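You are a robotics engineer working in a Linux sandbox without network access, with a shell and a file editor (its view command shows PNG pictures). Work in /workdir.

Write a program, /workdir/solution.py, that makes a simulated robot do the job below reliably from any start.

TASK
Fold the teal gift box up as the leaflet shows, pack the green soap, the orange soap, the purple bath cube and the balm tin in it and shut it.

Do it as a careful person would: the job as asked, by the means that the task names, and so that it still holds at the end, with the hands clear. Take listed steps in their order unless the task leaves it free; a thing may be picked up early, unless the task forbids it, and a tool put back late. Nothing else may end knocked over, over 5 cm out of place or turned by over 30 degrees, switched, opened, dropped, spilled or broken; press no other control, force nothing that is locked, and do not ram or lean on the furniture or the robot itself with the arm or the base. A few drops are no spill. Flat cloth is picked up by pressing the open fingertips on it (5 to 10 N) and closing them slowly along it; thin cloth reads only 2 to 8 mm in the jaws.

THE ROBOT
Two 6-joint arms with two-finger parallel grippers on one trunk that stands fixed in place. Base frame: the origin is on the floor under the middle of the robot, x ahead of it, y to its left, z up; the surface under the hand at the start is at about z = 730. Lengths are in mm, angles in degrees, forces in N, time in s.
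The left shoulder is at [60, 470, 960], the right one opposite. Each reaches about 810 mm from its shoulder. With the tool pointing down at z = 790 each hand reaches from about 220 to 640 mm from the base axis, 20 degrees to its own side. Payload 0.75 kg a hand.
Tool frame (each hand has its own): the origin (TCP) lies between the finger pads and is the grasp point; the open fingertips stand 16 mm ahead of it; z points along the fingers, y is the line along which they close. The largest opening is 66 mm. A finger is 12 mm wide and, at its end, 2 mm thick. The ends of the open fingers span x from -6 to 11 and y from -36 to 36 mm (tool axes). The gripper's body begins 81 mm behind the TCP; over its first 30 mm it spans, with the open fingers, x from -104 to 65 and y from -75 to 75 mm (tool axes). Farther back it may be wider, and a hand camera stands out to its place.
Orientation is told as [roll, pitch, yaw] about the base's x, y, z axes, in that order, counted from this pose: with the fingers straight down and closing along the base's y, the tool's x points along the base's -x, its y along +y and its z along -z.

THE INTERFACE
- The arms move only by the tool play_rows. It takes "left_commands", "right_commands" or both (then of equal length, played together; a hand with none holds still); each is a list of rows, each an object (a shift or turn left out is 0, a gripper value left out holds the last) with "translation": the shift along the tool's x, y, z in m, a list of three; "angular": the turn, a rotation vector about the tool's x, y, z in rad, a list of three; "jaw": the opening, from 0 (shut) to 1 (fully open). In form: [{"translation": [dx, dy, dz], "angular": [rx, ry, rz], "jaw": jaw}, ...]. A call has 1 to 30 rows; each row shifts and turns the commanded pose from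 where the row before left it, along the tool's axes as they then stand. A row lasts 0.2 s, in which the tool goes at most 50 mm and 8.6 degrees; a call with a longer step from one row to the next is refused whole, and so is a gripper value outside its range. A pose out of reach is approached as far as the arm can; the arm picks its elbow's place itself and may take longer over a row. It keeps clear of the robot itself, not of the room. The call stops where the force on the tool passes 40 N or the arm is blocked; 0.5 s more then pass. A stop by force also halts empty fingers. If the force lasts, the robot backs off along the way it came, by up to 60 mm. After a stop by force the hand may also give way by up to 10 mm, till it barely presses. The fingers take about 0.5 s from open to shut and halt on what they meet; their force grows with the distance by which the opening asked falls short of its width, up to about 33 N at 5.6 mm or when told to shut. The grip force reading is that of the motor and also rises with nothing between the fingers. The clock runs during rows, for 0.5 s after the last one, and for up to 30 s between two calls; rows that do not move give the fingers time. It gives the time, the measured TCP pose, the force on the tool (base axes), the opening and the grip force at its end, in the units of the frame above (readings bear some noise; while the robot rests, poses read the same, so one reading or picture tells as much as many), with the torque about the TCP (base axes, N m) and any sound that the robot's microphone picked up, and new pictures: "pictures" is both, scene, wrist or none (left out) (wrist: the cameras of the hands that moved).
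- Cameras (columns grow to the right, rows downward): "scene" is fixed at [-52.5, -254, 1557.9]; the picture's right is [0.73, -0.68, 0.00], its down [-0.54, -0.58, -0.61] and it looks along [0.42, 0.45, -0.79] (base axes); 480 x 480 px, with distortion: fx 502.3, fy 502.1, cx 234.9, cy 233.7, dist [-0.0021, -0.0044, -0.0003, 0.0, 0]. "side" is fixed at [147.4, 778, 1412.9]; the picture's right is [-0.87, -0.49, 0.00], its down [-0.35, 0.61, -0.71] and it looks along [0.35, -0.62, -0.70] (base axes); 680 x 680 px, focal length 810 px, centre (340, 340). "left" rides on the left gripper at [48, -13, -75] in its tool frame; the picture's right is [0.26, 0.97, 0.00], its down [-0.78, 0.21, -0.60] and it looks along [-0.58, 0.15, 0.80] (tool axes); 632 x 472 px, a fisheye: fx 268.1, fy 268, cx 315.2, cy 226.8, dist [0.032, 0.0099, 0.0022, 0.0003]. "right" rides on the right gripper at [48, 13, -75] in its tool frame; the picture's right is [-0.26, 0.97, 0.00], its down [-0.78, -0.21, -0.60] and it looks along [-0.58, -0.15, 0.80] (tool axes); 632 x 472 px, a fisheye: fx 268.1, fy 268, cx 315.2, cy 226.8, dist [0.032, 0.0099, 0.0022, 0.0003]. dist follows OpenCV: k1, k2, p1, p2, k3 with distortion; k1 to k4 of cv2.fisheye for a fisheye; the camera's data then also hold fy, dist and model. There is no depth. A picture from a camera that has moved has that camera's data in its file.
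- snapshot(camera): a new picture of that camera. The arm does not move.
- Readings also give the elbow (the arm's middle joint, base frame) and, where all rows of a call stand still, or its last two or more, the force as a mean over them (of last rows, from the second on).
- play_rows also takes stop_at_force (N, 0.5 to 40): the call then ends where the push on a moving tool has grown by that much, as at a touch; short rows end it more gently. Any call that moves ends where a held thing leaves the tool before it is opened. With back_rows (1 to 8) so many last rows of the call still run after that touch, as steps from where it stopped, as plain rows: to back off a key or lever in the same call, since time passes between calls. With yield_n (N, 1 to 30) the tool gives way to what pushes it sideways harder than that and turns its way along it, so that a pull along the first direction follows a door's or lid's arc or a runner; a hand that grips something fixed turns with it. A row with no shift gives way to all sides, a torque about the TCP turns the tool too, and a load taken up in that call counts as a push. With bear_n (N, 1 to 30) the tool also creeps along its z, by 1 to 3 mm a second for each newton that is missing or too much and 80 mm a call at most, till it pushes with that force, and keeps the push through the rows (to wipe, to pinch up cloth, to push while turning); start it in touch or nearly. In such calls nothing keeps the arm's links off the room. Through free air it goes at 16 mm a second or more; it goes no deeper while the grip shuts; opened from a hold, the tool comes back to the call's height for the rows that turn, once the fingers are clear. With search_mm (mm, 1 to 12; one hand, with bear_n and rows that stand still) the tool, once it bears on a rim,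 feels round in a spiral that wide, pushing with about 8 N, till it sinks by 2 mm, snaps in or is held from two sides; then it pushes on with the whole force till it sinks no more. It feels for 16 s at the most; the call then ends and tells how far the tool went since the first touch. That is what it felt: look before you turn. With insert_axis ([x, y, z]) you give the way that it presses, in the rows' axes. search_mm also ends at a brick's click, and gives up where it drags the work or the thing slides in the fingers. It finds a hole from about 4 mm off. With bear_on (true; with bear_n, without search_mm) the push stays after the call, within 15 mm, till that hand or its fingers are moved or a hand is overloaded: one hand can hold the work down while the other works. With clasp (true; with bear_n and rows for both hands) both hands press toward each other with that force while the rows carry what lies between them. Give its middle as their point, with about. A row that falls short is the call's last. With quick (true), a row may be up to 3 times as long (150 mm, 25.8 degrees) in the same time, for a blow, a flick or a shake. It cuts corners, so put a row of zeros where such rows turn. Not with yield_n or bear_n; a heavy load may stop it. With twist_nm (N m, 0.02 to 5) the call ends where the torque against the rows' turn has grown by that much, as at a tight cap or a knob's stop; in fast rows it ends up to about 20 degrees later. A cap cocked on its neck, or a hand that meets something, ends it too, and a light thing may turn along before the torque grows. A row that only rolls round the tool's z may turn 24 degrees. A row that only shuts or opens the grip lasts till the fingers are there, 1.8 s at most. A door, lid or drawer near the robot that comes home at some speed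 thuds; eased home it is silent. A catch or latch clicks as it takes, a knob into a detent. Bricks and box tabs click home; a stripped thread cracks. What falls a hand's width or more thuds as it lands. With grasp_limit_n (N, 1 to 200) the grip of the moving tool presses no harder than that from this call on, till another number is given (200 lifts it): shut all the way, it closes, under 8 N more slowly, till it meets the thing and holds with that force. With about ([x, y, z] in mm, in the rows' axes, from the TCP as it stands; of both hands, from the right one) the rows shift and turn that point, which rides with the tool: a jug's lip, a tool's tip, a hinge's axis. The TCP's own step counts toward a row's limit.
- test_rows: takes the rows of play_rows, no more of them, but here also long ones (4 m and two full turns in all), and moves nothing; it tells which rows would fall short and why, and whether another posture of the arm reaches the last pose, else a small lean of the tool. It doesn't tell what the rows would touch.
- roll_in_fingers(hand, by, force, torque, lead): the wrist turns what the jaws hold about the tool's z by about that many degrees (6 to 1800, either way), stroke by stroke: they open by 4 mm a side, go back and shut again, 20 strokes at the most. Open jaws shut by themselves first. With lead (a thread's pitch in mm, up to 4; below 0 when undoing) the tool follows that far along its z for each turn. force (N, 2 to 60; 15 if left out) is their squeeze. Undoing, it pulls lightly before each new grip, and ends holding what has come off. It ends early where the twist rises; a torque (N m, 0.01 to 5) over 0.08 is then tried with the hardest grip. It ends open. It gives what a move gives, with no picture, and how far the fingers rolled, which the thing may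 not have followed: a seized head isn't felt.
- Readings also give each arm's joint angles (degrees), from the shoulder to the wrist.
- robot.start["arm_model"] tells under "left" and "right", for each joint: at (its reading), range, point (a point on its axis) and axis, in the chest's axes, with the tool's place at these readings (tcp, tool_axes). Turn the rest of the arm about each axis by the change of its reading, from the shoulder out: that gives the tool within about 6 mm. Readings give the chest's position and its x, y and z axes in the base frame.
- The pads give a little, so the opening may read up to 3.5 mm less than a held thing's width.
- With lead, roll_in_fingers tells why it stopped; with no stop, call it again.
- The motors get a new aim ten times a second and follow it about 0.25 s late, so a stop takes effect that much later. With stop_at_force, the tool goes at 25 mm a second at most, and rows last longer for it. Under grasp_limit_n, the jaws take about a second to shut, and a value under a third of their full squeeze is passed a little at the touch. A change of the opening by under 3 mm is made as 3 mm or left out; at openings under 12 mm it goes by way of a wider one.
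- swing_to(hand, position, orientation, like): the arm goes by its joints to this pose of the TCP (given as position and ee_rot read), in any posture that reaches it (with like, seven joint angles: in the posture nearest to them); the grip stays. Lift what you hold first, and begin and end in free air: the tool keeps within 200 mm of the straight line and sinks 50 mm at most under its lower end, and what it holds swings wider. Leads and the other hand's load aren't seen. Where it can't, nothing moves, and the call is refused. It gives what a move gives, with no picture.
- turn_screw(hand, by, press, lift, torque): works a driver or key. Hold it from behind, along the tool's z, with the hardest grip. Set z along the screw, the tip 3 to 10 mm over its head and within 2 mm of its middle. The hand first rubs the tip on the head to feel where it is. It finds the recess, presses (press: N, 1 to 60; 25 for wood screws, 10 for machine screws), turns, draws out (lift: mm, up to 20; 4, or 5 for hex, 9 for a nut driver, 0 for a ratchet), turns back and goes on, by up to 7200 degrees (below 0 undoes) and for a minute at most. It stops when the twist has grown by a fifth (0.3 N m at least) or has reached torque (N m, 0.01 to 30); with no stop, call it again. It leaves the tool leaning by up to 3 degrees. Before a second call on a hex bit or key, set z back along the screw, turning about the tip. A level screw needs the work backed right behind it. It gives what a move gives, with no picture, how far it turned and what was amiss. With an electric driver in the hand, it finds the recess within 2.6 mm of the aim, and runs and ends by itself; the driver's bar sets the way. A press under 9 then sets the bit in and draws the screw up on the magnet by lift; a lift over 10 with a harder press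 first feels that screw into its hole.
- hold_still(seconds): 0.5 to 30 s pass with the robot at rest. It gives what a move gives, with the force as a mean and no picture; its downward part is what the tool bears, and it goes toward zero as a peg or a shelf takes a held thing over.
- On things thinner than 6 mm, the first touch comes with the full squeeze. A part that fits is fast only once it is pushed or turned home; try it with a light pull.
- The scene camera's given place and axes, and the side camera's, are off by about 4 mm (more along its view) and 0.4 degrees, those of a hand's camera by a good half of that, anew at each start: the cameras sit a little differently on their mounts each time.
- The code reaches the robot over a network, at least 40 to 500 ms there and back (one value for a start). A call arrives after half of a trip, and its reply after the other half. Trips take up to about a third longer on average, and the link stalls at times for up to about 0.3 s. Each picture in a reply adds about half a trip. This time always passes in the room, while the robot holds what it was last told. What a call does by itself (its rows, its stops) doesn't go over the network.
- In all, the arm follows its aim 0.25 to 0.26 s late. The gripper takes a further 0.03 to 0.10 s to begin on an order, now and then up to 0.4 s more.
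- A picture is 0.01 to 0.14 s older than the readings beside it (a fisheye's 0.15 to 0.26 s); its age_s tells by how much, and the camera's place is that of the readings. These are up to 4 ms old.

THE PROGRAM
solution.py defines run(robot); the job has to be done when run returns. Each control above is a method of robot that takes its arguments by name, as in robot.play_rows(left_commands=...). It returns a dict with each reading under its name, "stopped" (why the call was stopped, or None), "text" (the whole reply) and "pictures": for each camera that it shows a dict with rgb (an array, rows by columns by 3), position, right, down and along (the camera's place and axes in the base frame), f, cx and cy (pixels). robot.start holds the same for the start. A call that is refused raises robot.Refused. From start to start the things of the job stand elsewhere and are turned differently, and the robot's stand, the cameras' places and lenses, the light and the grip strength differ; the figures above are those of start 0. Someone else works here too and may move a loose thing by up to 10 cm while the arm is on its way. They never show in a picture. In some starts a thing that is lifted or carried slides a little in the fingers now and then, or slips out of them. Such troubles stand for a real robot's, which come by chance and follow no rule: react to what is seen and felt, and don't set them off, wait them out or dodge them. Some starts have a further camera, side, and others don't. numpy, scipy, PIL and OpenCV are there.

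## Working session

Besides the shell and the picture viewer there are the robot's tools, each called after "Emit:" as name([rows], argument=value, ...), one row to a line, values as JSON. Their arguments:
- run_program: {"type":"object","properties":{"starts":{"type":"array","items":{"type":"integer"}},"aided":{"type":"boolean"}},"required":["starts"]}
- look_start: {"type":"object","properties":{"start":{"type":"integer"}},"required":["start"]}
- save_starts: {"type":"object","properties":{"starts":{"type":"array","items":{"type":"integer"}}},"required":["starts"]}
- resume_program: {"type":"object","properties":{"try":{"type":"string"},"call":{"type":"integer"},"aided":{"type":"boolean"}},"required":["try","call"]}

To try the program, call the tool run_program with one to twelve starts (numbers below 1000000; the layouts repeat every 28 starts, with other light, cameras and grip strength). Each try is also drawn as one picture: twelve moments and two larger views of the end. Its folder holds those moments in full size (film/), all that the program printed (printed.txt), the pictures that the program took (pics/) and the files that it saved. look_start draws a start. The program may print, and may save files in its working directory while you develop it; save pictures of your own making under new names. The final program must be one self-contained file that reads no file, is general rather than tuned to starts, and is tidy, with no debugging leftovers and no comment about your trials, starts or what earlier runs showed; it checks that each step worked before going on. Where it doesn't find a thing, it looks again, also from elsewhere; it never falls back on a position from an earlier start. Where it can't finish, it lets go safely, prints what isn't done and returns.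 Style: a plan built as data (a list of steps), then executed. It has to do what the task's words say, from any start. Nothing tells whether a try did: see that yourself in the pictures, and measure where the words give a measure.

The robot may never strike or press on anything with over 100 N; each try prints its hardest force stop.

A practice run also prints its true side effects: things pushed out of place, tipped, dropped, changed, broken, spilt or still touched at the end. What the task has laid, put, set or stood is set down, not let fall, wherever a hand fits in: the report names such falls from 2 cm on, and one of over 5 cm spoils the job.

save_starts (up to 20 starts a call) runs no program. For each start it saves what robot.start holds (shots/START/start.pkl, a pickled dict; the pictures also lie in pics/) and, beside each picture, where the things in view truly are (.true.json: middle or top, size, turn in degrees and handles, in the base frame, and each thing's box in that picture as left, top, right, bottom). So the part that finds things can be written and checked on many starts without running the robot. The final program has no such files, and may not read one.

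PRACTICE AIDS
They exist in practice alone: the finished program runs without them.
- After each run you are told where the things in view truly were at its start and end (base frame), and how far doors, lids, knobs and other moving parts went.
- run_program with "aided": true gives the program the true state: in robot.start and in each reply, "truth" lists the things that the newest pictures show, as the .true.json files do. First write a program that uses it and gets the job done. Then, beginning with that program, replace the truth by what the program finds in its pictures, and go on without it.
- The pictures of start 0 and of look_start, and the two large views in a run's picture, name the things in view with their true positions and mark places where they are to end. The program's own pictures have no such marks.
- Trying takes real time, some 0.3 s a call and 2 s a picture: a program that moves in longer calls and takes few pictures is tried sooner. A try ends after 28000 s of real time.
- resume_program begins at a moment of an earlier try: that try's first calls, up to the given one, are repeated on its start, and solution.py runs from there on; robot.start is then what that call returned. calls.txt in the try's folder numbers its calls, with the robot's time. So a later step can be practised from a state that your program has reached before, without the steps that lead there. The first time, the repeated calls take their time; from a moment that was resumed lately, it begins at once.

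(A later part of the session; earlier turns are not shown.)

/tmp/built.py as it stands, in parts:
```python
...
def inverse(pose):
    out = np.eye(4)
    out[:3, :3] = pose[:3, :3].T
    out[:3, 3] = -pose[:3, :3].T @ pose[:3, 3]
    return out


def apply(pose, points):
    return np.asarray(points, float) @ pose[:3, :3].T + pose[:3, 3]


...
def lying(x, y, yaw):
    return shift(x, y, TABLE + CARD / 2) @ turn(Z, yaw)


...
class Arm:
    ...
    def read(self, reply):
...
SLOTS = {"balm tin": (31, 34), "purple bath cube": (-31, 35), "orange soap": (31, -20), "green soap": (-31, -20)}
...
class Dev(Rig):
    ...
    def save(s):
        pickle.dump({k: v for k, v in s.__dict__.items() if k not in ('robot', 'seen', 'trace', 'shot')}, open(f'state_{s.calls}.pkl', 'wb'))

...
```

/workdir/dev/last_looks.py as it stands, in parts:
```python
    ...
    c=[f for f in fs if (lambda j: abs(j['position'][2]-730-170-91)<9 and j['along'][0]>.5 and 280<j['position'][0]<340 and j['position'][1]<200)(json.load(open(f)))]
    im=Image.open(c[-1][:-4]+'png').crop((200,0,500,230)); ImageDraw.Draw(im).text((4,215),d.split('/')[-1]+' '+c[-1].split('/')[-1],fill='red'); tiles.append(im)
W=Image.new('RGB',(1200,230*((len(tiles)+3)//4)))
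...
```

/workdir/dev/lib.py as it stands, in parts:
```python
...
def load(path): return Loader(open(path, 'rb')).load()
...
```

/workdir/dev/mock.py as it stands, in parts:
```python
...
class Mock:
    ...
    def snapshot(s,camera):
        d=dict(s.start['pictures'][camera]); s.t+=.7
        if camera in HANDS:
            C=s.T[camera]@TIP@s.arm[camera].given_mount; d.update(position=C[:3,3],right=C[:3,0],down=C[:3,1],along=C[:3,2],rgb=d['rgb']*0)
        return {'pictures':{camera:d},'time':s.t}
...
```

View /tmp/o.png

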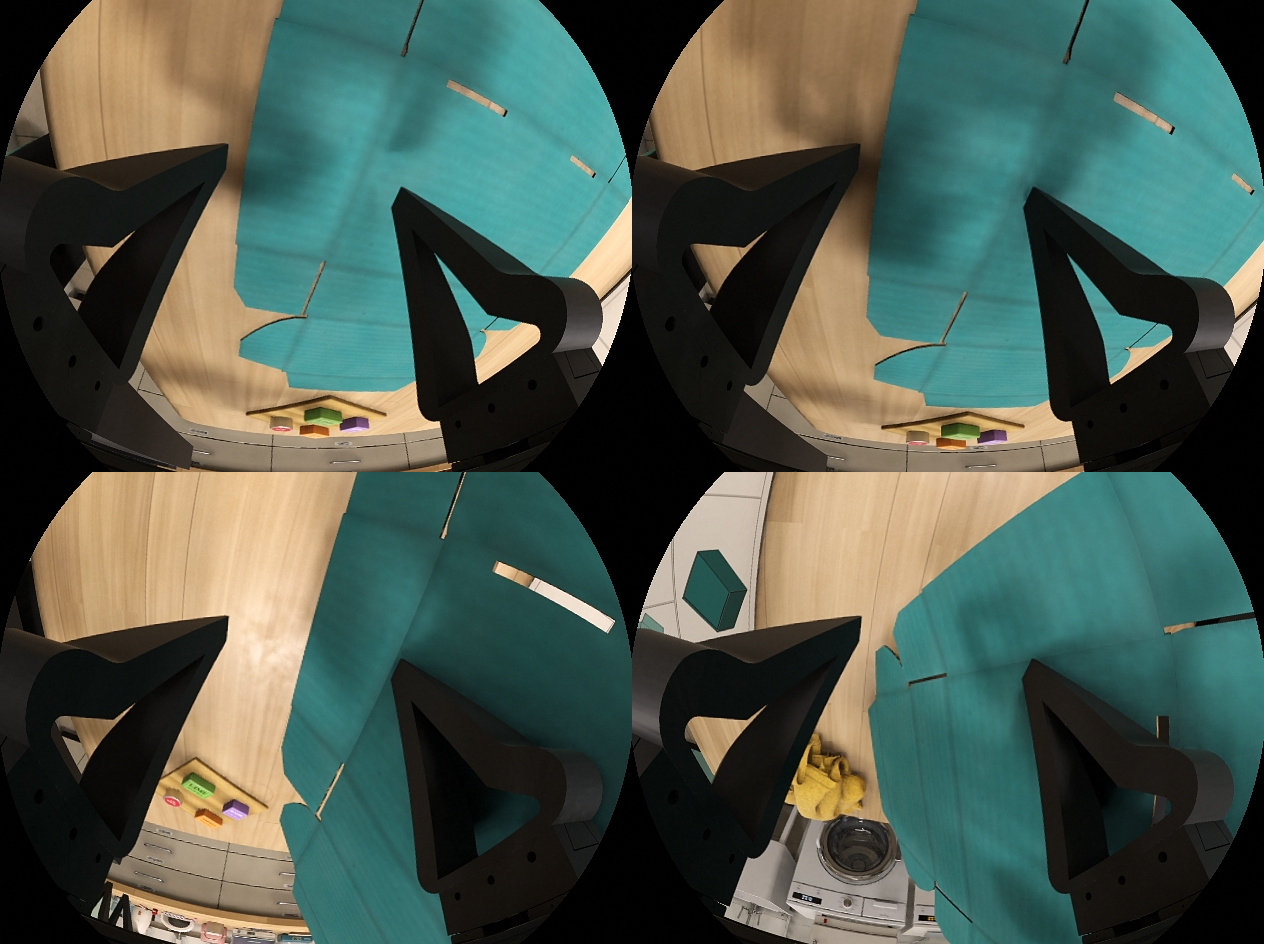

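```bash
cd /workdir && sed -i "s/^    im=Image.open(c\[-1\]/    if not c: continue\n    im=Image.open(c[-1]/" dev/last_looks.py && python3 dev/last_looks.py 073 && cat src/i_packing.py && cat src/z_plan.py
```

```text
# Where each item goes in the box, in the order of packing. One that the hand which takes it can't bring there
# is set down in the last slot, which both hands reach, and is moved on from there.
SLOTS = {"balm tin": (31, 34), "purple bath cube": (-31, 35), "orange soap": (31, -20), "green soap": (-31, -20)}
LAST = list(SLOTS)[-1]


def rim(item):
    """Points round an item's top face and their outward normals, as complex numbers."""
    length, width = ITEMS[item]
    if item == "balm tin":
        normals = np.exp(2j * np.pi * np.arange(24) / 24)
        return normals * width / 2, normals
    shares = np.linspace(-0.8, 0.8, 6)
    points = np.r_[length / 2 + 0.5j * width * shares, length / 2 * shares + 0.5j * width]
    normals = np.repeat([1, 1j], 6)
    return np.r_[points, -points], np.r_[normals, -normals]


def fit_item(views, item, near, floor, reach=30):
    """Place and turn of an item near a point, from its colour and the edges of its top, and how well it fits."""
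    half, (points, normals) = reach + 45, rim(item)
    grid = near + np.stack(np.meshgrid(*[np.arange(-half, half + 1.0)] * 2), -1)
    colours, slopes = [], []
    for view in views:
        colours.append(cv2.GaussianBlur(from_above(view, likeness(view[0], item), floor + ITEM_HEIGHT * 0.6, grid), (0, 0), 2))
        rgb = np.dstack([from_above(view, np.log(view[0].rgb[..., k] + 20), floor + ITEM_HEIGHT, grid) for k in range(3)])
        rgb = cv2.GaussianBlur(rgb, (0, 0), 1.0)
        slopes.append(np.dstack([cv2.Sobel(rgb, -1, 1, 0), cv2.Sobel(rgb, -1, 0, 1)]) / 8)
    colour, moves, best = np.mean(colours, 0), np.arange(-reach, reach + 1), (-1.0, None)

    def shifted(image, point):
        return image[np.ix_(half + round(point.imag) + moves, half + round(point.real) + moves)]

    for yaw in range(0, 1 if item == "balm tin" else 180, 3):
        score = 0
        for point, normal in zip(points * np.exp(1j * np.radians(yaw)), normals * np.exp(1j * np.radians(yaw))):
            score = score + shifted(colour, 0.65 * point) - shifted(colour, point + 7 * normal)
            for slope in slopes:
                part = shifted(slope, point)
                score = score + np.tanh(norm(part[..., :3] * normal.real + part[..., 3:] * normal.imag) / 0.12) / len(slopes)
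        if score.max() / len(points) > best[0]:
            row, column = np.unravel_index(score.argmax(), score.shape)
            best = (score.max() / len(points), vec(near[0] + moves[column], near[1] + moves[row], yaw))
    return best


def item_grip(turned, lean, behind):
    """In an item's frame, on its underside: jaws that lean about their closing line, away from where they grip."""
    along = -np.copysign(behind, lean) - 8 * sin(lean)
    return turn(Z, turned) @ shift(along, 0, 2 + 4.8 * sin(abs(lean))) @ turn(Y, lean) @ DOWN


def resting(place, floor):
    return shift(*place[:2], TABLE + floor) @ turn(Z, place[2])


def in_box(rig, place):
    return (np.abs(apply(inverse(rig.world.box()), (*place[:2], 0))[:2]) < (88, 56)).all()


def stowed(rig, item, place):
    """Whether an item at a place lies in its slot and leaves room behind the front wall for the lid's flap."""
    pose, points = inverse(rig.world.box()) @ resting(place, 0), rim(item)[0]
    outline = apply(pose, np.c_[points.real, points.imag, np.zeros(len(points))])
    return norm(pose[:2, 3] - SLOTS[item]) < 16 and outline[:, 1].min() > -47


def awkwardness(rig, hand, pose, opening):
    """The cost of coming down to a pose from above; infinite where the hand would meet the box or the table's things."""
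    points = apply(pose, hand_points(opening))
    gap = rig.world.gap(points)
    if gap < 2.5 or points[:len(BULK), 2].min() < TABLE + 34:
        return np.inf
    return 25 * max(0, 8 - gap) + rig.effort(hand, [shift(z=66) @ pose, shift(z=-8) @ pose], 3.5)


def slot(rig, point):
    return rig.world.box() @ shift(*point, CARD / 2)


def stopover(rig):
    """A free place on the table between the hands."""
    points = GRID[::3, ::3].reshape(-1, 2)
    room = rig.clearance[::3, ::3].ravel()
    before = apply(inverse(rig.world.box()), np.c_[points, np.zeros(len(points))])[:, 1] + 60
    cost = norm(points - (360, 0)) + 10 * (30 - room).clip(0) + 10 * (45 + before).clip(0) + 10 * (270 - points[:, 0]).clip(0)
    return resting((*points[cost.argmin()], 0), 0)


def plan_transfer(rig, item, place):
    """The hand, its grip on an item at a place, the width that it holds, and where it sets the item down with what grip."""
    length, width = ITEMS[item]
    boxed, best, least = in_box(rig, place), None, np.inf
    targets = [(slot(rig, SLOTS[item]), 0, HANDS)]
    if not boxed:
        stops = [(slot(rig, SLOTS[LAST]), 220)] * (LAST not in rig.packed) + [(stopover(rig), 700)]
        targets += [(stop, detour, [RIGHT]) for stop, detour in stops if norm(stop[:2, 3] - place[:2]) > 40]
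    for target, detour, hands in targets:
        for lean, hand, side, turned in product(np.arange(0.5, 38, 3), hands, (1, -1), range(0, 360, 30 if item == "balm tin" else 90)):
            held, behind = (length, 0) if turned % 180 else (width, (length - width) / 2)
            cost = detour + 6 * lean + 10 * (held - width)
            if cost < least:
                grip = item_grip(turned, side * lean, behind)
                cost += awkwardness(rig, hand, resting(place, CARD if boxed else BOARD) @ grip, held + 14)
            if cost < least:
                setting = item_grip(-90 * side, side * lean, behind)
                cost += awkwardness(rig, hand, target @ setting, held + 11)
            if cost < least:
                best, least = (hand, grip, held, target, setting), cost
    return best


def spot_item(rig, view, item, near, reach=14):
    """How well an item's shape fits near a point in a hand's view, and its place; the fit is 0 where nothing looks like it."""
    clear, point = find_item([view], item, norm(GRID - near) < 40)
    fit, place = fit_item([view], item, point, TABLE + (CARD if in_box(rig, point) else BOARD), reach)
    return fit * (clear > 0.06), place


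def locate(rig, item):
    """Looks for an item from right above one likely place after another; one that doesn't lie flat is a last resort."""
    views, unseen, best = rig.fixed_views(), WITHIN_REACH, (0.0, None)
    spots = [rig.places[item], np.median(list(rig.places.values()), 0), vec(330, 40), vec(330, -240), vec(460, -200), vec(460, 0)]
    while best[0] < 0.9 and spots and len(views) < 16:
        clear, point = find_item(views, item, unseen)
        point = point if clear > 0.1 else spots.pop(0)
        unseen = unseen & (norm(GRID - point) > 40)
        hover(rig, RIGHT, point - (55, 0), 170)
        views.append(rig.view(RIGHT))
        best = max(best, spot_item(rig, views[-1], item, point, 24), key=lambda found: found[0])
    if best[0] < 0.66:
        raise Failed(f"the {item} isn't found")
    rig.places[item] = best[1][:2]
    return best[1]


def take(rig, hand, item, place, grip, held):
    """Looks at an item from close by, feels for what it lies on and grips it."""
    floor = CARD if in_box(rig, place) else BOARD
    rig.travel(hand, resting(place, 66) @ grip, 100 if hand == RIGHT else rig.world.height() + 50, jaw=OPEN)
    fit, found = spot_item(rig, rig.view(hand), item, place[:2])
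    if fit < 0.6 or norm(found[:2] - place[:2]) > 25:
        raise Failed(f"the {item} isn't where it was")
    period = {"balm tin": 1, "purple bath cube": 90}.get(item, 180)
    found[2] = place[2] + (found[2] - place[2] + period / 2) % period - period / 2
    rig.move(hand, resting(found, 56) @ grip, jaw=held + 14 if fit > 0.85 or floor == CARD else OPEN, grasp_limit_n=200)
    rig.settle(hand, lambda: resting(found, floor + 22) @ grip)
    for level in (floor + 5, 0 if floor == BOARD else floor):
        rig.move(hand, resting(found, level) @ grip, step=4, hold=2)
        felt = (rig.tip(hand) - resting(found, -2) @ grip)[2, 3]
        if felt > max(16, level + 7):
            raise Failed(f"a finger has landed on the {item}")
    if floor == BOARD and felt > 5:
        rig.move(hand, resting(found, BOARD) @ grip, hold=1)
    rig.stay(hand, jaw=0, hold=5, grasp_limit_n=12)
    if not 12 < rig.arms[hand].width < 56:
        raise Failed(f"the {item} isn't in the jaws")


def set_down(rig, hand, item, target, grip):
    """Carries a held item to a place, sees how it sits in the jaws, lowers it until it rests and lets go."""
    arm = rig.arms[hand]
    rig.travel(hand, shift(z=66) @ target @ grip, 72)
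    if arm.width < 12:
        raise Failed(f"the {item} has slipped out")
    held = rig.tip(hand) @ inverse(grip)
    fit, found = fit_item([rig.view(hand)], item, held[:2, 3], held[2, 3], 14)
    along = np.cross(grip[:3, 1], Z)
    slid = apply(inverse(held), (*found[:2], held[2, 3])) @ along * (fit > 0.75)
    for share in (1.0, 0.7, 0.4, 0.0):
        pose = target @ shift(*-share * slid * along) @ grip
        if np.isfinite(awkwardness(rig, hand, pose, arm.width + 11)):
            break
    rig.settle(hand, lambda: shift(z=24) @ pose, 3)
    rig.move(hand, shift(z=-1) @ pose, step=4, hold=2)
    rig.release(hand, min(OPEN, arm.width + 12))
    rig.move(hand, shift(z=66) @ pose, step=15)
    rig.release(hand, OPEN)


def pack(rig, item):
    """Takes an item, sets it down in the box or on its way there, and looks where it lies."""
    place, rig.handed_over = rig.handed_over, None
    if place is None:
        rig.park(LEFT)
        place = locate(rig, item)
    transfer = plan_transfer(rig, item, place)
    if in_box(rig, place) and (not transfer or rig.stances[item] >= 4):
        rig.packed.add(item)
        return
    if not transfer:
        raise Failed(f"neither arm can take the {item} to the box")
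    hand, grip, held, target, setting = transfer
    rig.stances[item] += 1
    take(rig, hand, item, place, grip, held)
    origin = rig.goal(hand) @ inverse(grip)
    try:
        set_down(rig, hand, item, target, setting)
    except Failed:
        if 12 < rig.arms[hand].width < 56 and rig.arms[hand].grip > 4:
            set_down(rig, hand, item, origin, grip)
        raise
    rig.world.loosen(3, 1)
    fit, found = spot_item(rig, rig.look(hand) or rig.view(hand), item, target[:2, 3])
    if fit > 0.6 and stowed(rig, item, found):
        rig.packed.add(item)
    elif fit > 0.6:
        rig.handed_over = found


def look_over(rig):
    """Looks at all the items in the box at once; one that has been pushed out of its place counts as not packed."""
    hover(rig, LEFT, apply(rig.world.box(), (-30, -10, 0))[:2], 170)
    view = rig.look(LEFT) or rig.view(LEFT)
    for item, point in SLOTS.items():
        fit, found = spot_item(rig, view, item, slot(rig, point)[:2, 3])
        if not (fit > 0.6 and stowed(rig, item, found)):
            rig.packed.discard(item)
    rig.looked_over = True
def at_least(angle, *panels):
    return lambda rig: all(rig.world.angle(panel) >= angle and panel not in rig.world.unsure() for panel in panels)


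def leans_in(wing):
    """A wing that has only been bent up stands a little outward and can land on the box's side."""
    return lambda rig: wing in rig.overbent and at_least(87.5, wing)(rig)


def is_packed(item):
    return lambda rig: item in rig.packed


def is_shut(rig):
    return at_least(83, "back wall")(rig) and at_least(88, "lid")(rig)


def build_plan():
    """The steps in their order: what each is, its stroke with arguments, its check, and how many strokes it may take."""
    ears, last_ear = ("left back ear", "right back ear", "right front ear"), ("left front ear",)
    return [
        ("find the blank", survey, (), lambda rig: rig.clearance is not None, 2),
        ("lift a side", lift_a_side, (), lambda rig: max(map(rig.world.angle, SIDES)) >= LIFTED, 16),
        *((f"stand up the {side}", stand_up, (side, 86, "sides"), at_least(81, side), 16) for side in SIDES),
        ("turn in three ears", turn_ears, (ears, -55), at_least(76, *ears), 4),
        ("turn in the last ear", turn_ears, (last_ear, 74), at_least(76, *last_ear), 4),
        ("roll the front wall over and lock it", fold_front, (), lambda rig: bool(rig.world.locked), 26),
        *((f"stand up the {wing}", stand_up, (wing, 92, "wings"), leans_in(wing), 18) for wing in WINGS),
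        ("stand up the lid flap", stand_up, ("lid flap", 62, "wings"), at_least(50, "lid flap"), 16),
        ("raise the back wall", raise_back, (), at_least(25, "back wall"), 3),
        *((f"pack the {item}", pack, (item,), is_packed(item), 9) for item in SLOTS),
        ("look the packing over", look_over, (), lambda rig: rig.looked_over, 3),
        *((f"see that the {item} lies well", pack, (item,), is_packed(item), 7) for item in SLOTS),
        ("shut the lid", shut_lid, (), is_shut, 7),
    ]


def let_go(rig):
    """Opens any jaws that are down at the work and lifts them clear; a hand that holds the work down goes last."""
    for hand, arm in sorted(rig.arms.items(), key=lambda item: norm(item[1].push)):
        if rig.tip(hand)[2, 3] < TABLE + 150:
            arm.relax()
            rig.stay(hand, jaw=min(OPEN, arm.width + 18), hold=2, grasp_limit_n=200)
            rig.withdraw(hand, 25, 160)


def regain(rig):
    """After a stroke that went wrong: lets go, clears the hands away, the upper one first, and measures the box anew."""
    let_go(rig)
    for hand in sorted(HANDS, key=lambda hand: -rig.tip(hand)[2, 3]):
        rig.park(hand)
    if rig.clearance is not None:
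        rig.troubled = True
        rig.world.loosen(8, 3)
        inspect(rig)


def carry_out(rig, name, stroke, arguments, done, tries):
    """Repeats a step's stroke until its check holds; tells whether it does."""
    upset = False
    for left in range(tries, -1, -1):
        try:
            if upset:
                regain(rig)
            upset = False
            if done(rig):
                return True
            if left:
                stroke(rig, *arguments)
        except (Failed, rig.robot.Refused) as trouble:
            print(f"{name}: {trouble}")
            upset = True
    return False


def execute(rig, plan):
    for number, step in enumerate(plan):
        if not carry_out(rig, *step):
            let_go(rig)
            print("Not done:", "; ".join(name for name, *_ in plan[number:]))
            return
    print("The box is folded, packed and shut.")


def run(robot):
    execute(Rig(robot), build_plan())
```

View /tmp/o.png

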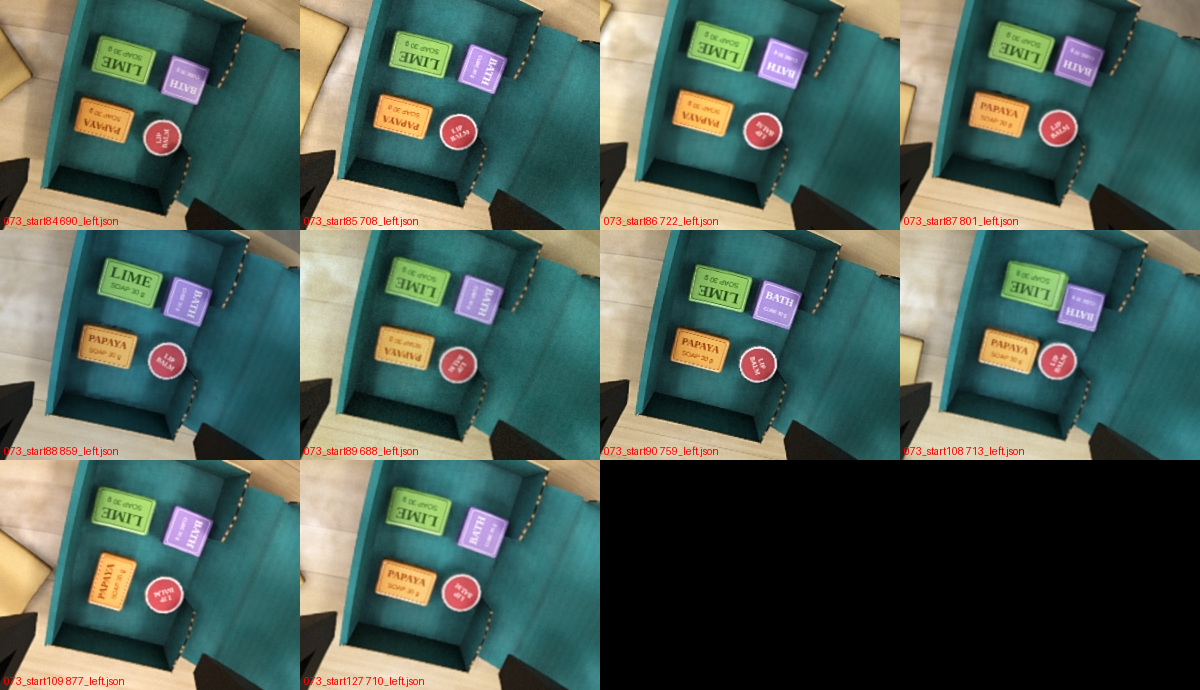

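```bash
cd /workdir && python3 - <<'E'
import glob, json
from PIL import Image, ImageDraw
d='runs/073_start131'
fs=sorted(glob.glob(d+'/pics/*_left.json'), key=lambda f:int(f.split('/')[-1].split('_')[0]))
for f in fs[-12:]:
    j=json.load(open(f)); print(f.split('/')[-1],[round(v) for v in j['position']],[round(v,2) for v in j['along']])
W=Image.new('RGB',(1264,944))
for i,f in enumerate(fs[-8:][::1][:4]): 
    im=Image.open(f[:-4]+'png'); ImageDraw.Draw(im).text((4,4),f.split('/')[-1],fill='red'); W.paste(im,(632*(i%2),472*(i//2)))
W.save('/tmp/o.png')
E
cat runs/073_start131/printed.txt; cat src/b_blank.py | head -60; grep -n "ITEMS\b" src/*.py | head -5
```

```text
532_left.json [262, 44, 976] [0.63, 0.16, -0.76]
541_left.json [431, 339, 888] [-0.15, -0.05, -0.99]
556_left.json [265, 207, 1008] [0.62, 0.16, -0.77]
564_left.json [378, 25, 875] [0.51, -0.55, -0.66]
572_left.json [386, 80, 875] [-0.07, 0.77, -0.63]
579_left.json [385, 78, 879] [-0.08, 0.77, -0.63]
645_left.json [312, 85, 982] [0.62, 0.17, -0.77]
647_left.json [443, 58, 898] [-0.08, 0.63, -0.77]
657_left.json [429, 120, 1008] [-0.1, 0.62, -0.78]
681_left.json [340, 119, 1030] [0.62, 0.17, -0.77]
683_left.json [260, 111, 976] [0.63, 0.15, -0.76]
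685_left.json [251, 197, 981] [0.16, -0.55, -0.82]
The box is folded, packed and shut.
CARD = 1.5


def mirrored(outline):
    return [(-x, y) for x, y in outline][::-1]


def symmetric(outline):
    return outline + mirrored(outline)


SIDE = [(91, -57.2), (145, -57.2), (145, 57.2), (91, 57.2)]
BACK_EAR = [(93.7, 57.2), (143.5, 57.2), (143.5, 96), (133.5, 116.3), (93.7, 116.3)]
FRONT_EAR = [(x, -y) for x, y in BACK_EAR][::-1]
WING = [(87.3, 119), (96, 120.5), (105, 126.3), (115, 137), (125, 152.3), (134.5, 170.5), (134.5, 202.5), (87.3, 220.5)]

# The blank laid flat, seen from its inside: x along the base, y toward the lid.
# Each panel has its parent, a point on its crease, the crease's axis and its outline.
PANELS = {
    "base": (None, (0, 0), (1, 0), symmetric([(91, -59.6), (91, 59.6)])),
    "right side": ("base", (91, 0), (0, -1), SIDE),
    "left side": ("base", (-91, 0), (0, 1), mirrored(SIDE)),
    "right front ear": ("right side", (118, -57.2), (-1, 0), FRONT_EAR),
    "left front ear": ("left side", (-118, -57.2), (-1, 0), mirrored(FRONT_EAR)),
    "right back ear": ("right side", (118, 57.2), (1, 0), BACK_EAR),
    "left back ear": ("left side", (-118, 57.2), (1, 0), mirrored(BACK_EAR)),
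    "front wall": ("base", (0, -59.6), (-1, 0), symmetric([(91.5, -113.5), (91.5, -59.6)])),
    "wall top": ("front wall", (0, -113.5), (-1, 0), symmetric([(89, -118.4), (89, -113.5)])),
    "inner wall": ("wall top", (0, -118.4), (-1, 0), symmetric([(86, -171.5), (88.7, -118.4)])),
    "back wall": ("base", (0, 59.6), (1, 0), symmetric([(91, 59.6), (91, 113.5)])),
    "lid": ("back wall", (0, 113.5), (1, 0), symmetric([(87.3, 113.5), (87.3, 225.2)])),
    "lid flap": ("lid", (0, 225.2), (1, 0), symmetric([(83, 225.2), (72, 272)])),
    "right lid wing": ("lid", (87.3, 186.5), (0, -1), WING),
    "left lid wing": ("lid", (-87.3, 186.5), (0, 1), mirrored(WING)),
}
NAMES = list(PANELS)
INDEX = {name: i for i, name in enumerate(NAMES)}
PARENT = [INDEX.get(PANELS[name][0]) for name in NAMES]
# A crease's frame has x along the crease, y toward the panel and z out of the parent's inside face.
CREASE = [frame([(*axis, 0), (-axis[1], axis[0], 0), Z], (*point, 0)) for _, point, axis, _ in PANELS.values()]

LENGTH = {name: apply(inverse(CREASE[INDEX[name]]), [(x, y, 0) for x, y in PANELS[name][3]])[:, 1].max() for name in NAMES}


def carried_by():
    """For each panel, which creases move it."""
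    table = np.eye(len(NAMES), dtype=bool)
    for i in range(1, len(NAMES)):
        table[i] |= table[PARENT[i]]
    return table[:, 1:]


def borders():
    """Per panel its bounding lines; and points along all outlines, with their outward normals and panels."""
    lines = np.zeros((len(NAMES), 8, 3))
    lines[:, :, 2] = -1e3
    points, normals, owners = [], [], []
    for i, name in enumerate(NAMES):
        outline = np.array(PANELS[name][3], float)
        for j, (a, b) in enumerate(zip(outline, np.roll(outline, -1, 0))):
src/f_survey.py:6:ITEMS = {"green soap": (50, 33), "orange soap": (50, 33), "purple bath cube": (36, 36), "balm tin": (37, 37)}
src/g_handling.py:260:    rig.places = {item: find_item(views, item)[1] for item in ITEMS}
src/i_packing.py:9:    length, width = ITEMS[item]
src/i_packing.py:92:    length, width = ITEMS[item]
```

View /tmp/o.png

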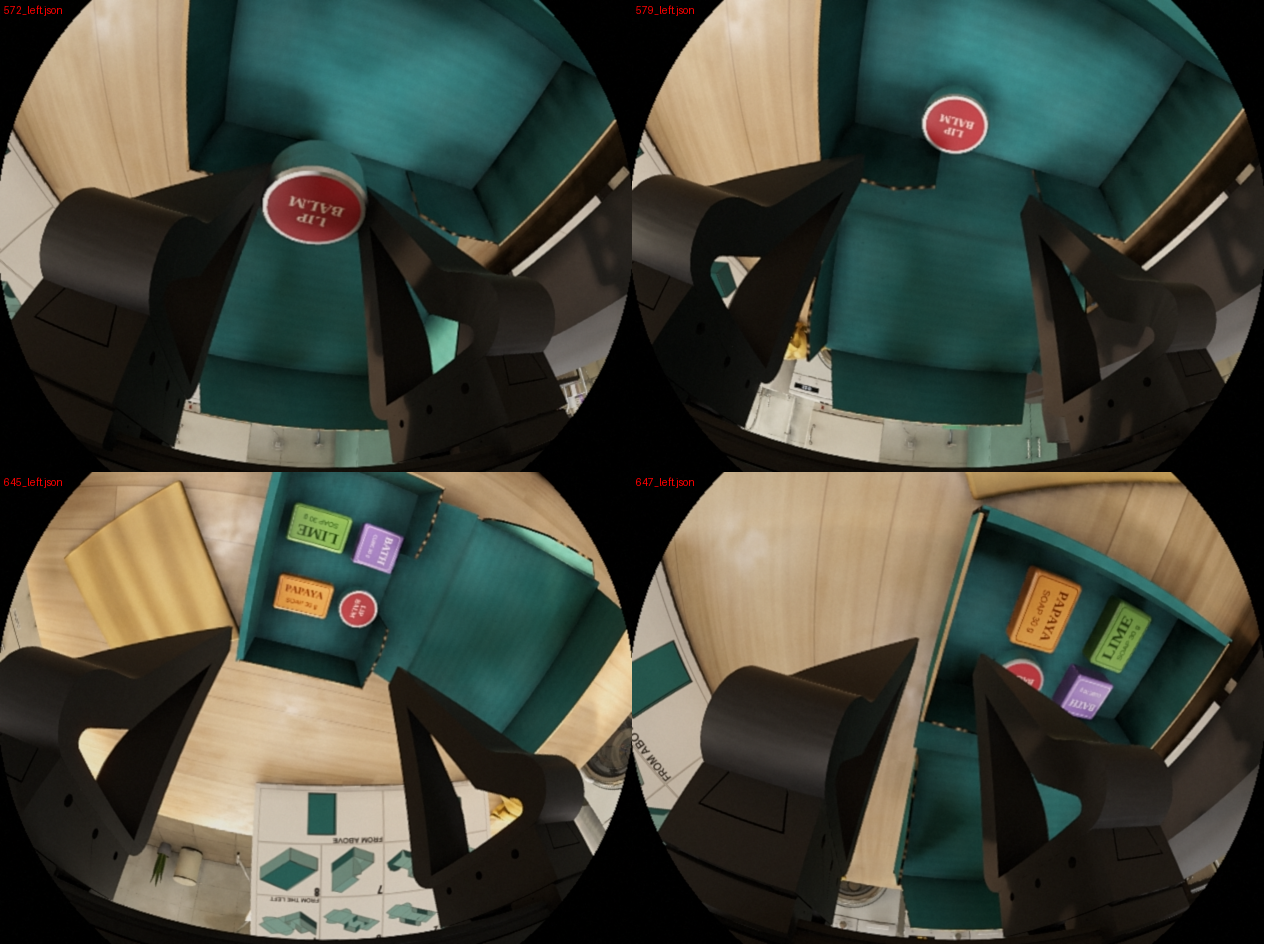

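```bash
cd /workdir && cat dev/tail.py && cat dev/lib.py && cat dev/build.py && ls runs/069_start80 | head -80 && tail -5 runs/069_start80/trace.txt | cut -c1-400
```

```text
# ---- development harness ----
import pickle, sys, os, traceback
import types
sys.modules['built'] = types.ModuleType('built')
Picture.__getstate__ = lambda s: {k: (v.astype(np.float16) if k in ('card', 'bright') else v) for k, v in s.__dict__.items() if k not in ('rgb', 'cyan')}
Picture.__setstate__ = lambda s, d: s.__dict__.update({k: (v.astype(np.float32) if k in ('card', 'bright') else v) for k, v in d.items()})
for _c in (Arm, Chain, World, Picture): _c.__module__ = 'built'; setattr(sys.modules['built'], _c.__name__, _c)
np.set_printoptions(precision=1, suppress=True, linewidth=250)
SHORT = {n: ''.join(w[0] for w in n.split()) for n in NAMES}; SHORT.update({'lid': 'lid', 'lid flap': 'flap'})
PLUMBING = {'cross', 'call', 'play', 'follow', 'move', 'stay', 'picture', 'view', 'look', 'note', 'where', '<lambda>', '<listcomp>', 'carry_out', 'execute', 'run', '<module>', 'wrapped', 'dev_carry_out'}


FILMED = FILM.split(',') if isinstance(FILM, str) else []


def where():
    f, out = sys._getframe(), []
    while f and f.f_code.co_name != 'run':
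        if f.f_code.co_name not in PLUMBING: out.append((f.f_code.co_name, f.f_lineno))
        f = f.f_back
    return '>'.join(n for n, _ in out[::-1][-3:]) + (f':{out[0][1]}' if out else '')


def rel(g, T):
    M = inverse(g.world.box()) @ T
    return f"{M[:3,3].round(0).astype(int)}{Rotation.from_matrix(M[:3,:3]@DOWN[:3,:3].T).as_euler('xyz',degrees=True).round(0).astype(int)}"


class Dev(Rig):
    looked_over = False

    def __init__(s, robot, state=None):
        s.trace = open('trace.txt', 'w', buffering=1); s.seen = []; s.robot = robot
        if state:
            s.__dict__.update(pickle.load(open(state, 'rb'))); s.note('resumed', state); return
        s.calls = 0; s.true = {}; s.fresh = {}; s.time = 0; s.step = 0; s.offset = None
        Rig.__init__(s, robot); s.take(robot.start)

    def note(s, *a): print(s.calls, f't{s.time:.0f}', *a, file=s.trace)

    def take(s, l):
        s.fresh = {}
        for t in l.get('truth') or []:
            if t['name'] == 'teal gift box': s.fresh['box'] = (t['centre'], t['yaw'], t['tilt'])
            elif 'now' in t: s.fresh[t['name'][14:]] = t['now']
            elif 'centre' in t and 'yaw' in t: s.fresh[t['name']] = (t['centre'], t['yaw'], t['tilt'])
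        s.true.update(s.fresh)

    def believed(s):
        w = s.world
        return ' '.join(f"{SHORT[n]}={w.angle(n):.0f}" + (f"/{s.fresh[n]:.0f}" if n in s.fresh and abs(s.fresh[n] - w.angle(n)) > 1.5 else '') + (f"~{w.spread(n):.0f}" if w.spread(n) > 2.5 else '')
                        for n in NAMES[1:] if (abs(w.angle(n)) > 2 or abs(s.fresh.get(n, 0)) > 2) and not (n in w.locked and abs(s.fresh.get(n, 90) - 90) < 8)) + " @%.0f %.0f %.0f" % (*w.x[:2], wrap(w.x[2]))

    def call(s, control, **k):
        l = Rig.call(s, control, **k); s.calls += 1; s.time = l.get('time', s.time) or s.time
        if l.get('pictures'): s.take(l); s.shot = list(l['pictures'].values())[0]
        odd = {k: v for k, v in l.items() if 'reach' in k or 'short' in k or 'sound' in k or 'heard' in k}
        for h, a in s.arms.items():
            if h + '_commands' in k:
                R = s.world.box()[:3, :3]
                s.note(h[0].upper(), where(), len(k[h + '_commands']), rel(s, s.tip(h)), f"e{((s.tip(h)-s.goal(h))[:3,3]@R).round(0).astype(int)} F{(a.force@R).round(0).astype(int)} w{a.width}",
                       *(['!!', str(l['stopped'])[:110], odd] if l.get('stopped') or odd else []))
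        if FILM and (control == 'hold_still' and 'shut_lid' in where() or control == 'play_rows' and where().split(':')[0].split('>')[-1] in FILMED):
            s.call('snapshot', camera=s.fixed_cameras[-1])
            s.note('   film', where(), ' '.join(f'{SHORT[n]}={s.fresh[n]:.0f}' for n in NAMES[1:] if abs(s.fresh.get(n, 0)) > 2 and abs(s.fresh[n] - 89) > 3), s.fresh.get('box'))
        return l

    def picture(s, hand):
        p = Rig.picture(s, hand); a = s.arms[hand]
        s.seen.append(dict(call=s.calls, hand=hand, q=a.q.copy(), mount=a.mount, data={k: v for k, v in s.shot.items() if k != 'rgb'}, x=s.world.x.copy(), cov=s.world.cov.copy(),
                           looks=dict(s.world.looks), true=dict(s.true), fresh=dict(s.fresh), width=a.width, where=where()))
        return p

    def look(s, hand, earlier=None):
        arm, w = s.arms[hand], s.world; picture = s.picture(hand); before = w.x[:3].copy()
        s.share = share = w.observe(hand, arm.q, arm.mount, picture, earlier); s.seen[-1].update(post=w.x.copy(), share=share); text = ''
        if 'box' in s.fresh:
            c, yaw, tilt = s.fresh['box']; d = w.x[:3] - (c[0], c[1], yaw); d[2] = wrap(d[2]); text = f' err{d}' + (f' TILT{tilt}' if tilt > 1 else '')
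            wrong = [n for n in NAMES[1:] if n in s.fresh and n not in FRONT[1:] and abs(s.fresh[n] - w.angle(n)) > 6 + 2 * w.spread(n)]
            if share >= FOUND and (wrong or s.offset is not None and norm((d - s.offset) * (1, 1, 2)) > 7): text += ' MISS'
            if share >= FOUND: s.offset = d if s.offset is None else .7 * s.offset + .3 * d
        s.note('   look', hand[0], where(), f'{share:.2f}', 'LOST' if share < FOUND else '', s.believed(), f'moved{w.x[:3]-before}' + text)
        return (picture, s.tip(hand) @ arm.mount) if share >= FOUND else None

    def save(s):
        pickle.dump({k: v for k, v in s.__dict__.items() if k not in ('robot', 'seen', 'trace', 'shot')}, open(f'state_{s.calls}.pkl', 'wb'))

    def dump(s): pickle.dump((s.world.chains, s.seen), open('seen.pkl', 'wb'))


plain_approach = approach


def approach(rig, *a, **k):
    rig.approaches = getattr(rig, 'approaches', 0) + 1
    if JOLT:
        rng = np.random.default_rng(int(abs(rig.robot.start['left_position'][0]) * 10))
        if rig.approaches == rng.integers(*JOLT):
            way = rng.uniform(0, 360); move = vec(95 * cos(way), 95 * sin(way), rng.uniform(-15, 15))
            rig.world.x[BOX] += move; rig.offset = None; rig.note('## JOLT', move)
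    return plain_approach(rig, *a, **k)


def run(robot):
    g = Dev(robot, STATE if robot.start.get('time', 0) > 1 else None); plan = build_plan()

    def wrap_stroke(number, name, stroke):
        def wrapped(rig, *a):
            rig.step = number; rig.save(); rig.dump(); rig.note('##', name, '|', rig.believed())
            if rig.time > LIMIT: raise SystemExit
            try: stroke(rig, *a)
            except (Failed, robot.Refused) as e: rig.note('FAILED', repr(e), [f.name + ':' + str(f.lineno) for f in traceback.extract_tb(e.__traceback__)][1:]); raise
        return wrapped
    try: execute(g, [(name, wrap_stroke(i, name, stroke), *rest) for i, (name, stroke, *rest) in enumerate(plan)][g.step:UNTIL])
    except SystemExit: print('time limit')
    except Exception: print(traceback.format_exc()[-900:])
    finally: g.note('## end', g.believed()); g.step = UNTIL or g.step; g.save(); g.dump()
"""the dev build in one namespace, for offline use"""
import sys, glob
sys.path.insert(0, '/workdir/dev')
from build import build
open('/tmp/built.py', 'w').write(build(['film=0']))
exec(compile(open('/tmp/built.py').read(), '/tmp/built.py', 'exec'), globals())
def load(path): return Loader(open(path, 'rb')).load()
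def rundir(run): return sorted(glob.glob(f'/workdir/runs/{run}*'))[-1]
_files = {}
def picture_of(run, s, hide=True):
    import json
    if run not in _files: _files[run] = [(f[:-4] + 'png', json.load(open(f))) for f in sorted(glob.glob(rundir(run) + '/pics/*.json'), key=lambda f: int(f.split('/')[-1].split('_')[0])) if f.endswith(('left.json', 'right.json'))]
    name = min(_files[run], key=lambda e: norm(vec(*e[1]['position']) - s['data']['position']) + norm(vec(*e[1]['along']) - s['data']['along']) + abs(e[1].get('age_s', 0) - s['data']['age_s']))[0]
    d = dict(s['data']); d['rgb'] = cv2.imread(name)[..., ::-1]
    p = Picture(d); p.name = name
    if hide: p.hide_fingers(s['mount'], s['width'])
    return p
def parts(hand,w):
    sy=-1 if hand=='left' else 1
    B=dict(rail=((-36,28),(-77,77),(92,128)),block=((-124,-36),(-25,25),(110,160)),stalk=((20,63),(sy*13-16,sy*13+16),(82,112)),body=((-33,33),(-33,33),(128,240)))
    for s in(1,-1):
        for h0,h1 in((0,6),(6,14),(14,24),(24,36),(36,50),(50,66),(66,92)):
            h=min((h0+h1)/2,66); B[f'f{s}_{h0}']=((-4.8-.35*h,4.8+.21*h),tuple(sorted((s*w/2,s*(w/2+2.7+.4*h)))),(h0,h1))
    return B
_clouds={}
def cloud(hand,w,gap=6):
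    key=hand,round(w),gap
    if key not in _clouds:
        P=[];N=[]
        for n,b in parts(hand,round(w)).items():
            g=np.stack(np.meshgrid(*[np.linspace(a,c,int((c-a)/gap)+2) for a,c in b],indexing='ij'),-1); m=np.ones(g.shape[:3],bool); m[1:-1,1:-1,1:-1]=0
            P.append(g[m]*(1,1,-1)); N+=[n]*m.sum()
        _clouds[key]=np.vstack(P),np.array(N)
    return _clouds[key]
def hands(TL,wl,TR,wr,gap=6):
    P,N=cloud('left',wl,gap); P=apply(inverse(TR)@TL,P)*(1,1,-1); best=(1e9,)
    for n,b in parts('right',wr).items():
        b=np.array(b,float); d=np.maximum(b[:,0]-P,P-b[:,1]); d=norm(np.maximum(d,0))+np.minimum(d.max(1),0); best=min(best,(round(d.min()),str(N[d.argmin()]),n))
    return best
def angles_of(**k):
    inv={v:n for n,v in SHORT.items()}; a=np.zeros(14)
    for s,v in k.items(): a[INDEX[inv[s]]-1]=v
    return a
def card(hand,T,w,angles,skip=(),hmin=14,gap=6):
    P,N=cloud(hand,w,gap); k=-P[:,2]>=hmin; P=apply(T,P[k]); N=N[k]; res=[(round(P[:,2].min()),str(N[P[:,2].argmin()]),'table')]
    for i,M in enumerate(placed_panels(np.eye(4),angles)):
        if SHORT[NAMES[i]] in skip: continue
        Q=apply(inverse(M),P); o=np.maximum((Q[:,:2]@BOUNDS[i,:,:2].T+BOUNDS[i,:,2]).max(1),0); d=np.hypot(o,Q[:,2]); res.append((round(d.min()),str(N[d.argmin()]),SHORT[NAMES[i]]))
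    return sorted(res)[:3]
"""build.py [final] [state=RUN:CALL] [until=N] [limit=S] [film=0]"""
import sys, glob
def source(): return '\n\n'.join(open(f).read() for f in sorted(glob.glob('/workdir/src/[a-z]_*.py')))
def build(args):
    o = dict(a.split('=') for a in args if '=' in a); text = source()
    if 'final' not in args:
        state = None
        if 'state' in o:
            run, call = o['state'].split(':'); state = glob.glob(f'/workdir/runs/{run}*/state_{call}.pkl')[0]
        text += f"\n\nJOLT = {o.get('jolt')}\n"
        text += f"\n\nSTATE, UNTIL, LIMIT, FILM = {state!r}, {o.get('until')}, {o.get('limit', 2600)}, {o.get('film', '').strip('0')!r}\n" + open('/workdir/dev/tail.py').read().replace('pickle.load(', 'Loader(').replace("'rb')));", "'rb')).load());") + '''

class Loader(pickle.Unpickler):
    def find_class(s, module, name): return globals()[name] if name in ('Arm', 'Chain', 'World', 'Picture') else super().find_class(module, name)
'''
    return text
if __name__ == '__main__': open('/workdir/solution.py', 'w').write(build(sys.argv[1:]))
calls.txt
film
film.png
pics
printed.txt
seen.pkl
solution.py
state_0.pkl
state_10.pkl
state_152.pkl
state_175.pkl
state_191.pkl
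state_205.pkl
state_222.pkl
state_25.pkl
state_256.pkl
state_268.pkl
state_300.pkl
state_335.pkl
state_364.pkl
state_382.pkl
state_426.pkl
state_456.pkl
state_474.pkl
state_489.pkl
state_516.pkl
state_531.pkl
state_546.pkl
state_561.pkl
state_57.pkl
state_578.pkl
state_606.pkl
state_619.pkl
state_635.pkl
state_649.pkl
state_665.pkl
state_703.pkl
state_726.pkl
state_73.pkl
state_742.pkl
state_764.pkl
state_788.pkl
state_809.pkl
state_812.pkl
state_852.pkl
state_88.pkl
trace.txt
849 t1866 L shut_lid>inspect>travel:901 7 [-31 -62 161][ 0  0 -1] e[ 1 -1  1] F[  9 -10   1] w64.4
850 t1866    look l shut_lid>inspect:1108 0.78  rbe=86 lbe=88/90 bw=88 lid=91/94 flap=88/86~3 rlw=91 llw=94/92 @341 185 1 moved[ 1.2  2.  -0. ] err[3.1 4.2 0.7]
851 t1872 L shut_lid>inspect>travel:901 17 [-80 -28 160][  0   0 -91] e[1 0 0] F[  7 -10  -1] w64.4
852 t1872    look l shut_lid>inspect:1108 0.85  rbe=86 lbe=88/90 bw=87 lid=93 flap=88/86~3 rlw=91 llw=94/92 @341 185 1 moved[-0.4 -0.   0.1] err[2.7 4.2 0.8]
852 t1872 ## end rbe=86 lbe=88/90 bw=87 lid=93 flap=88/86~3 rlw=91 llw=94/92 @341 185 1
```

```bash
cd /workdir && cat > dev/placed.py <<'E'
"""placed.py RUN...: where the items truly lie in the box's frame at the end of packing"""
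exec(open('/workdir/dev/lib.py').read())
rows={i:[] for i in SLOTS}
for run in sys.argv[1:]:
    for d in sorted(glob.glob(f'/workdir/runs/{run}_start*')):
        try: chains,seen=load(d+'/seen.pkl')
        except Exception as e: continue
        s=[s for s in seen if 'look_over' in s['where'] and 'box' in s['fresh']]
        if not s: continue
        t=s[-1]['true']; c,yaw,_=t['box']; B=lying(c[0],c[1],yaw); out=[]
        for item in SLOTS:
            k=[n for n in t if n.startswith(item.split()[0]) or item in n][0]
            p=apply(inverse(B),t[k][0]); rows[item].append([*(p[:2]-SLOTS[item]),p[2]]); out.append(f"{item[:5]} {p[0]-SLOTS[item][0]:5.1f} {p[1]-SLOTS[item][1]:5.1f} z{p[2]:3.0f} y{(t[k][1]-yaw+45)%90-45:4.0f}")
        print(d.split('/')[-1],' | '.join(out))
for i,r in rows.items(): print(i,np.mean(r,0),np.std(r,0))
E
python3 dev/placed.py 069 064 065 066 068
```

```text
069_start59 balm    0.4   1.6 z 10 y -38 | purpl   1.4   0.5 z 10 y  -1 | orang   2.3   5.6 z 10 y   0 | green   3.3   4.5 z 10 y  -3
069_start66 balm   -1.7   3.5 z 10 y  -8 | purpl   0.4   1.5 z 10 y   0 | orang   1.3   5.6 z 10 y   1 | green   1.2   7.5 z 10 y   2
069_start73 balm   -1.4   0.5 z 10 y  27 | purpl   0.7   3.5 z 10 y   1 | orang   2.7   0.4 z 10 y   1 | green  -0.2   7.5 z 10 y   0
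069_start74 balm   -1.0  -5.0 z 10 y  32 | purpl   5.0  -1.0 z 10 y   0 | orang  -2.0   1.0 z 10 y   0 | green   1.0   3.0 z 10 y   2
069_start76 balm    2.0   2.0 z 10 y  32 | purpl   3.0   2.0 z 10 y   0 | orang   2.0  12.0 z 10 y  -1 | green   1.0   1.0 z 10 y  -1
069_start77 balm   -1.4   6.1 z 10 y -12 | purpl   0.7   1.0 z 10 y  -1 | orang  -1.6  10.0 z 10 y  -1 | green   3.5   4.0 z 10 y  -1
069_start78 balm   -1.4  -1.5 z 10 y -24 | purpl   0.7   3.5 z 10 y   0 | orang   4.7   3.4 z 10 y   0 | green   1.7   4.5 z 10 y   0
069_start79 balm    0.0   5.0 z 10 y   9 | purpl   0.0   1.0 z 10 y   0 | orang   0.0   0.0 z 10 y   1 | green   0.0   0.0 z 10 y   2
069_start80 balm   -3.4   8.0 z 10 y  -7 | purpl  -2.2  -0.1 z 10 y   0 | orang  -1.3   1.0 z 10 y  -1 | green  -1.6   6.9 z 10 y   0
069_start82 balm   -2.0   3.0 z 10 y -44 | purpl   0.0   3.0 z 10 y  -2 | orang  -1.0   3.0 z 10 y   0 | green   1.0  11.0 z 10 y   0
069_start83 balm   -1.4   2.5 z 10 y -33 | purpl   0.7   5.5 z 10 y   0 | orang  -1.3   2.5 z 10 y  -2 | green  -0.3   3.5 z 10 y  -1
065_start45 balm    2.7  -1.7 z 10 y  26 | purpl  -0.2  -0.3 z 10 y  -1 | orang   4.1   2.1 z 10 y  -3 | green   3.2   5.4 z 10 y   2
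066_start45 balm    2.7  -1.7 z 10 y  26 | purpl  -0.2  -0.3 z 10 y  -1 | orang   4.1   2.1 z 10 y  -3 | green   3.2   5.4 z 10 y   2
068_start62 balm   -1.7   4.5 z 10 y  38 | purpl   1.4   0.5 z 10 y   0 | orang   2.3   2.6 z 10 y   0 | green   1.2   5.5 z 10 y   2
068_start66 balm   -1.7   5.5 z 10 y  24 | purpl   0.4   0.5 z 10 y  -2 | orang   2.2   9.6 z 10 y   1 | green  -0.6  -1.6 z 10 y  -2
068_start67 balm   -1.3   3.5 z 10 y -45 | purpl   1.6   1.5 z 10 y   0 | orang  -0.3   0.5 z 10 y   0 | green   2.8   8.5 z 10 y   0
068_start70 balm   -2.7   6.5 z 10 y -17 | purpl  -0.6  -0.5 z 10 y   1 | orang   1.3   0.6 z 10 y  -1 | green   0.3   3.5 z 10 y   0
068_start72 balm    2.4   1.6 z 10 y  35 | purpl   0.4  -1.5 z 10 y  -1 | orang  -0.7   2.5 z 10 y   0 | green   1.2  10.5 z 10 y  -1
balm tin [-0.6  2.4 10.2] [1.8 3.3 0. ]
purple bath cube [ 0.7  1.1 10.2] [1.5 1.8 0. ]
orange soap [ 1.   3.6 10.2] [2.1 3.5 0. ]
green soap [ 1.2  5.  10.2] [1.5 3.2 0. ]
```

```bash
cd /workdir && cat > /tmp/exp1.py <<'E'
def run(robot):
    def show(r, tag):
        print(tag, r.get('time'), r.get('left_position'), r.get('left_ee_rot'), r.get('left_contact_force'), r.get('left_width'), r.get('stopped'))
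        for t in r.get('truth') or []:
            if 'teal' in t['name'] and ('centre' in t and 'yaw' in t or abs(t.get('now', 0)) > 1): print('   ', {k: t[k] for k in t if k in ('name', 'centre', 'yaw', 'tilt', 'now')})
    show(robot.start, 'start')
    show(robot.snapshot(camera='left'), 'left')
    show(robot.snapshot(camera='side'), 'side')
    show(robot.snapshot(camera='scene'), 'scene')
E
cp /tmp/exp1.py solution.py
```

```text
(no output)
```

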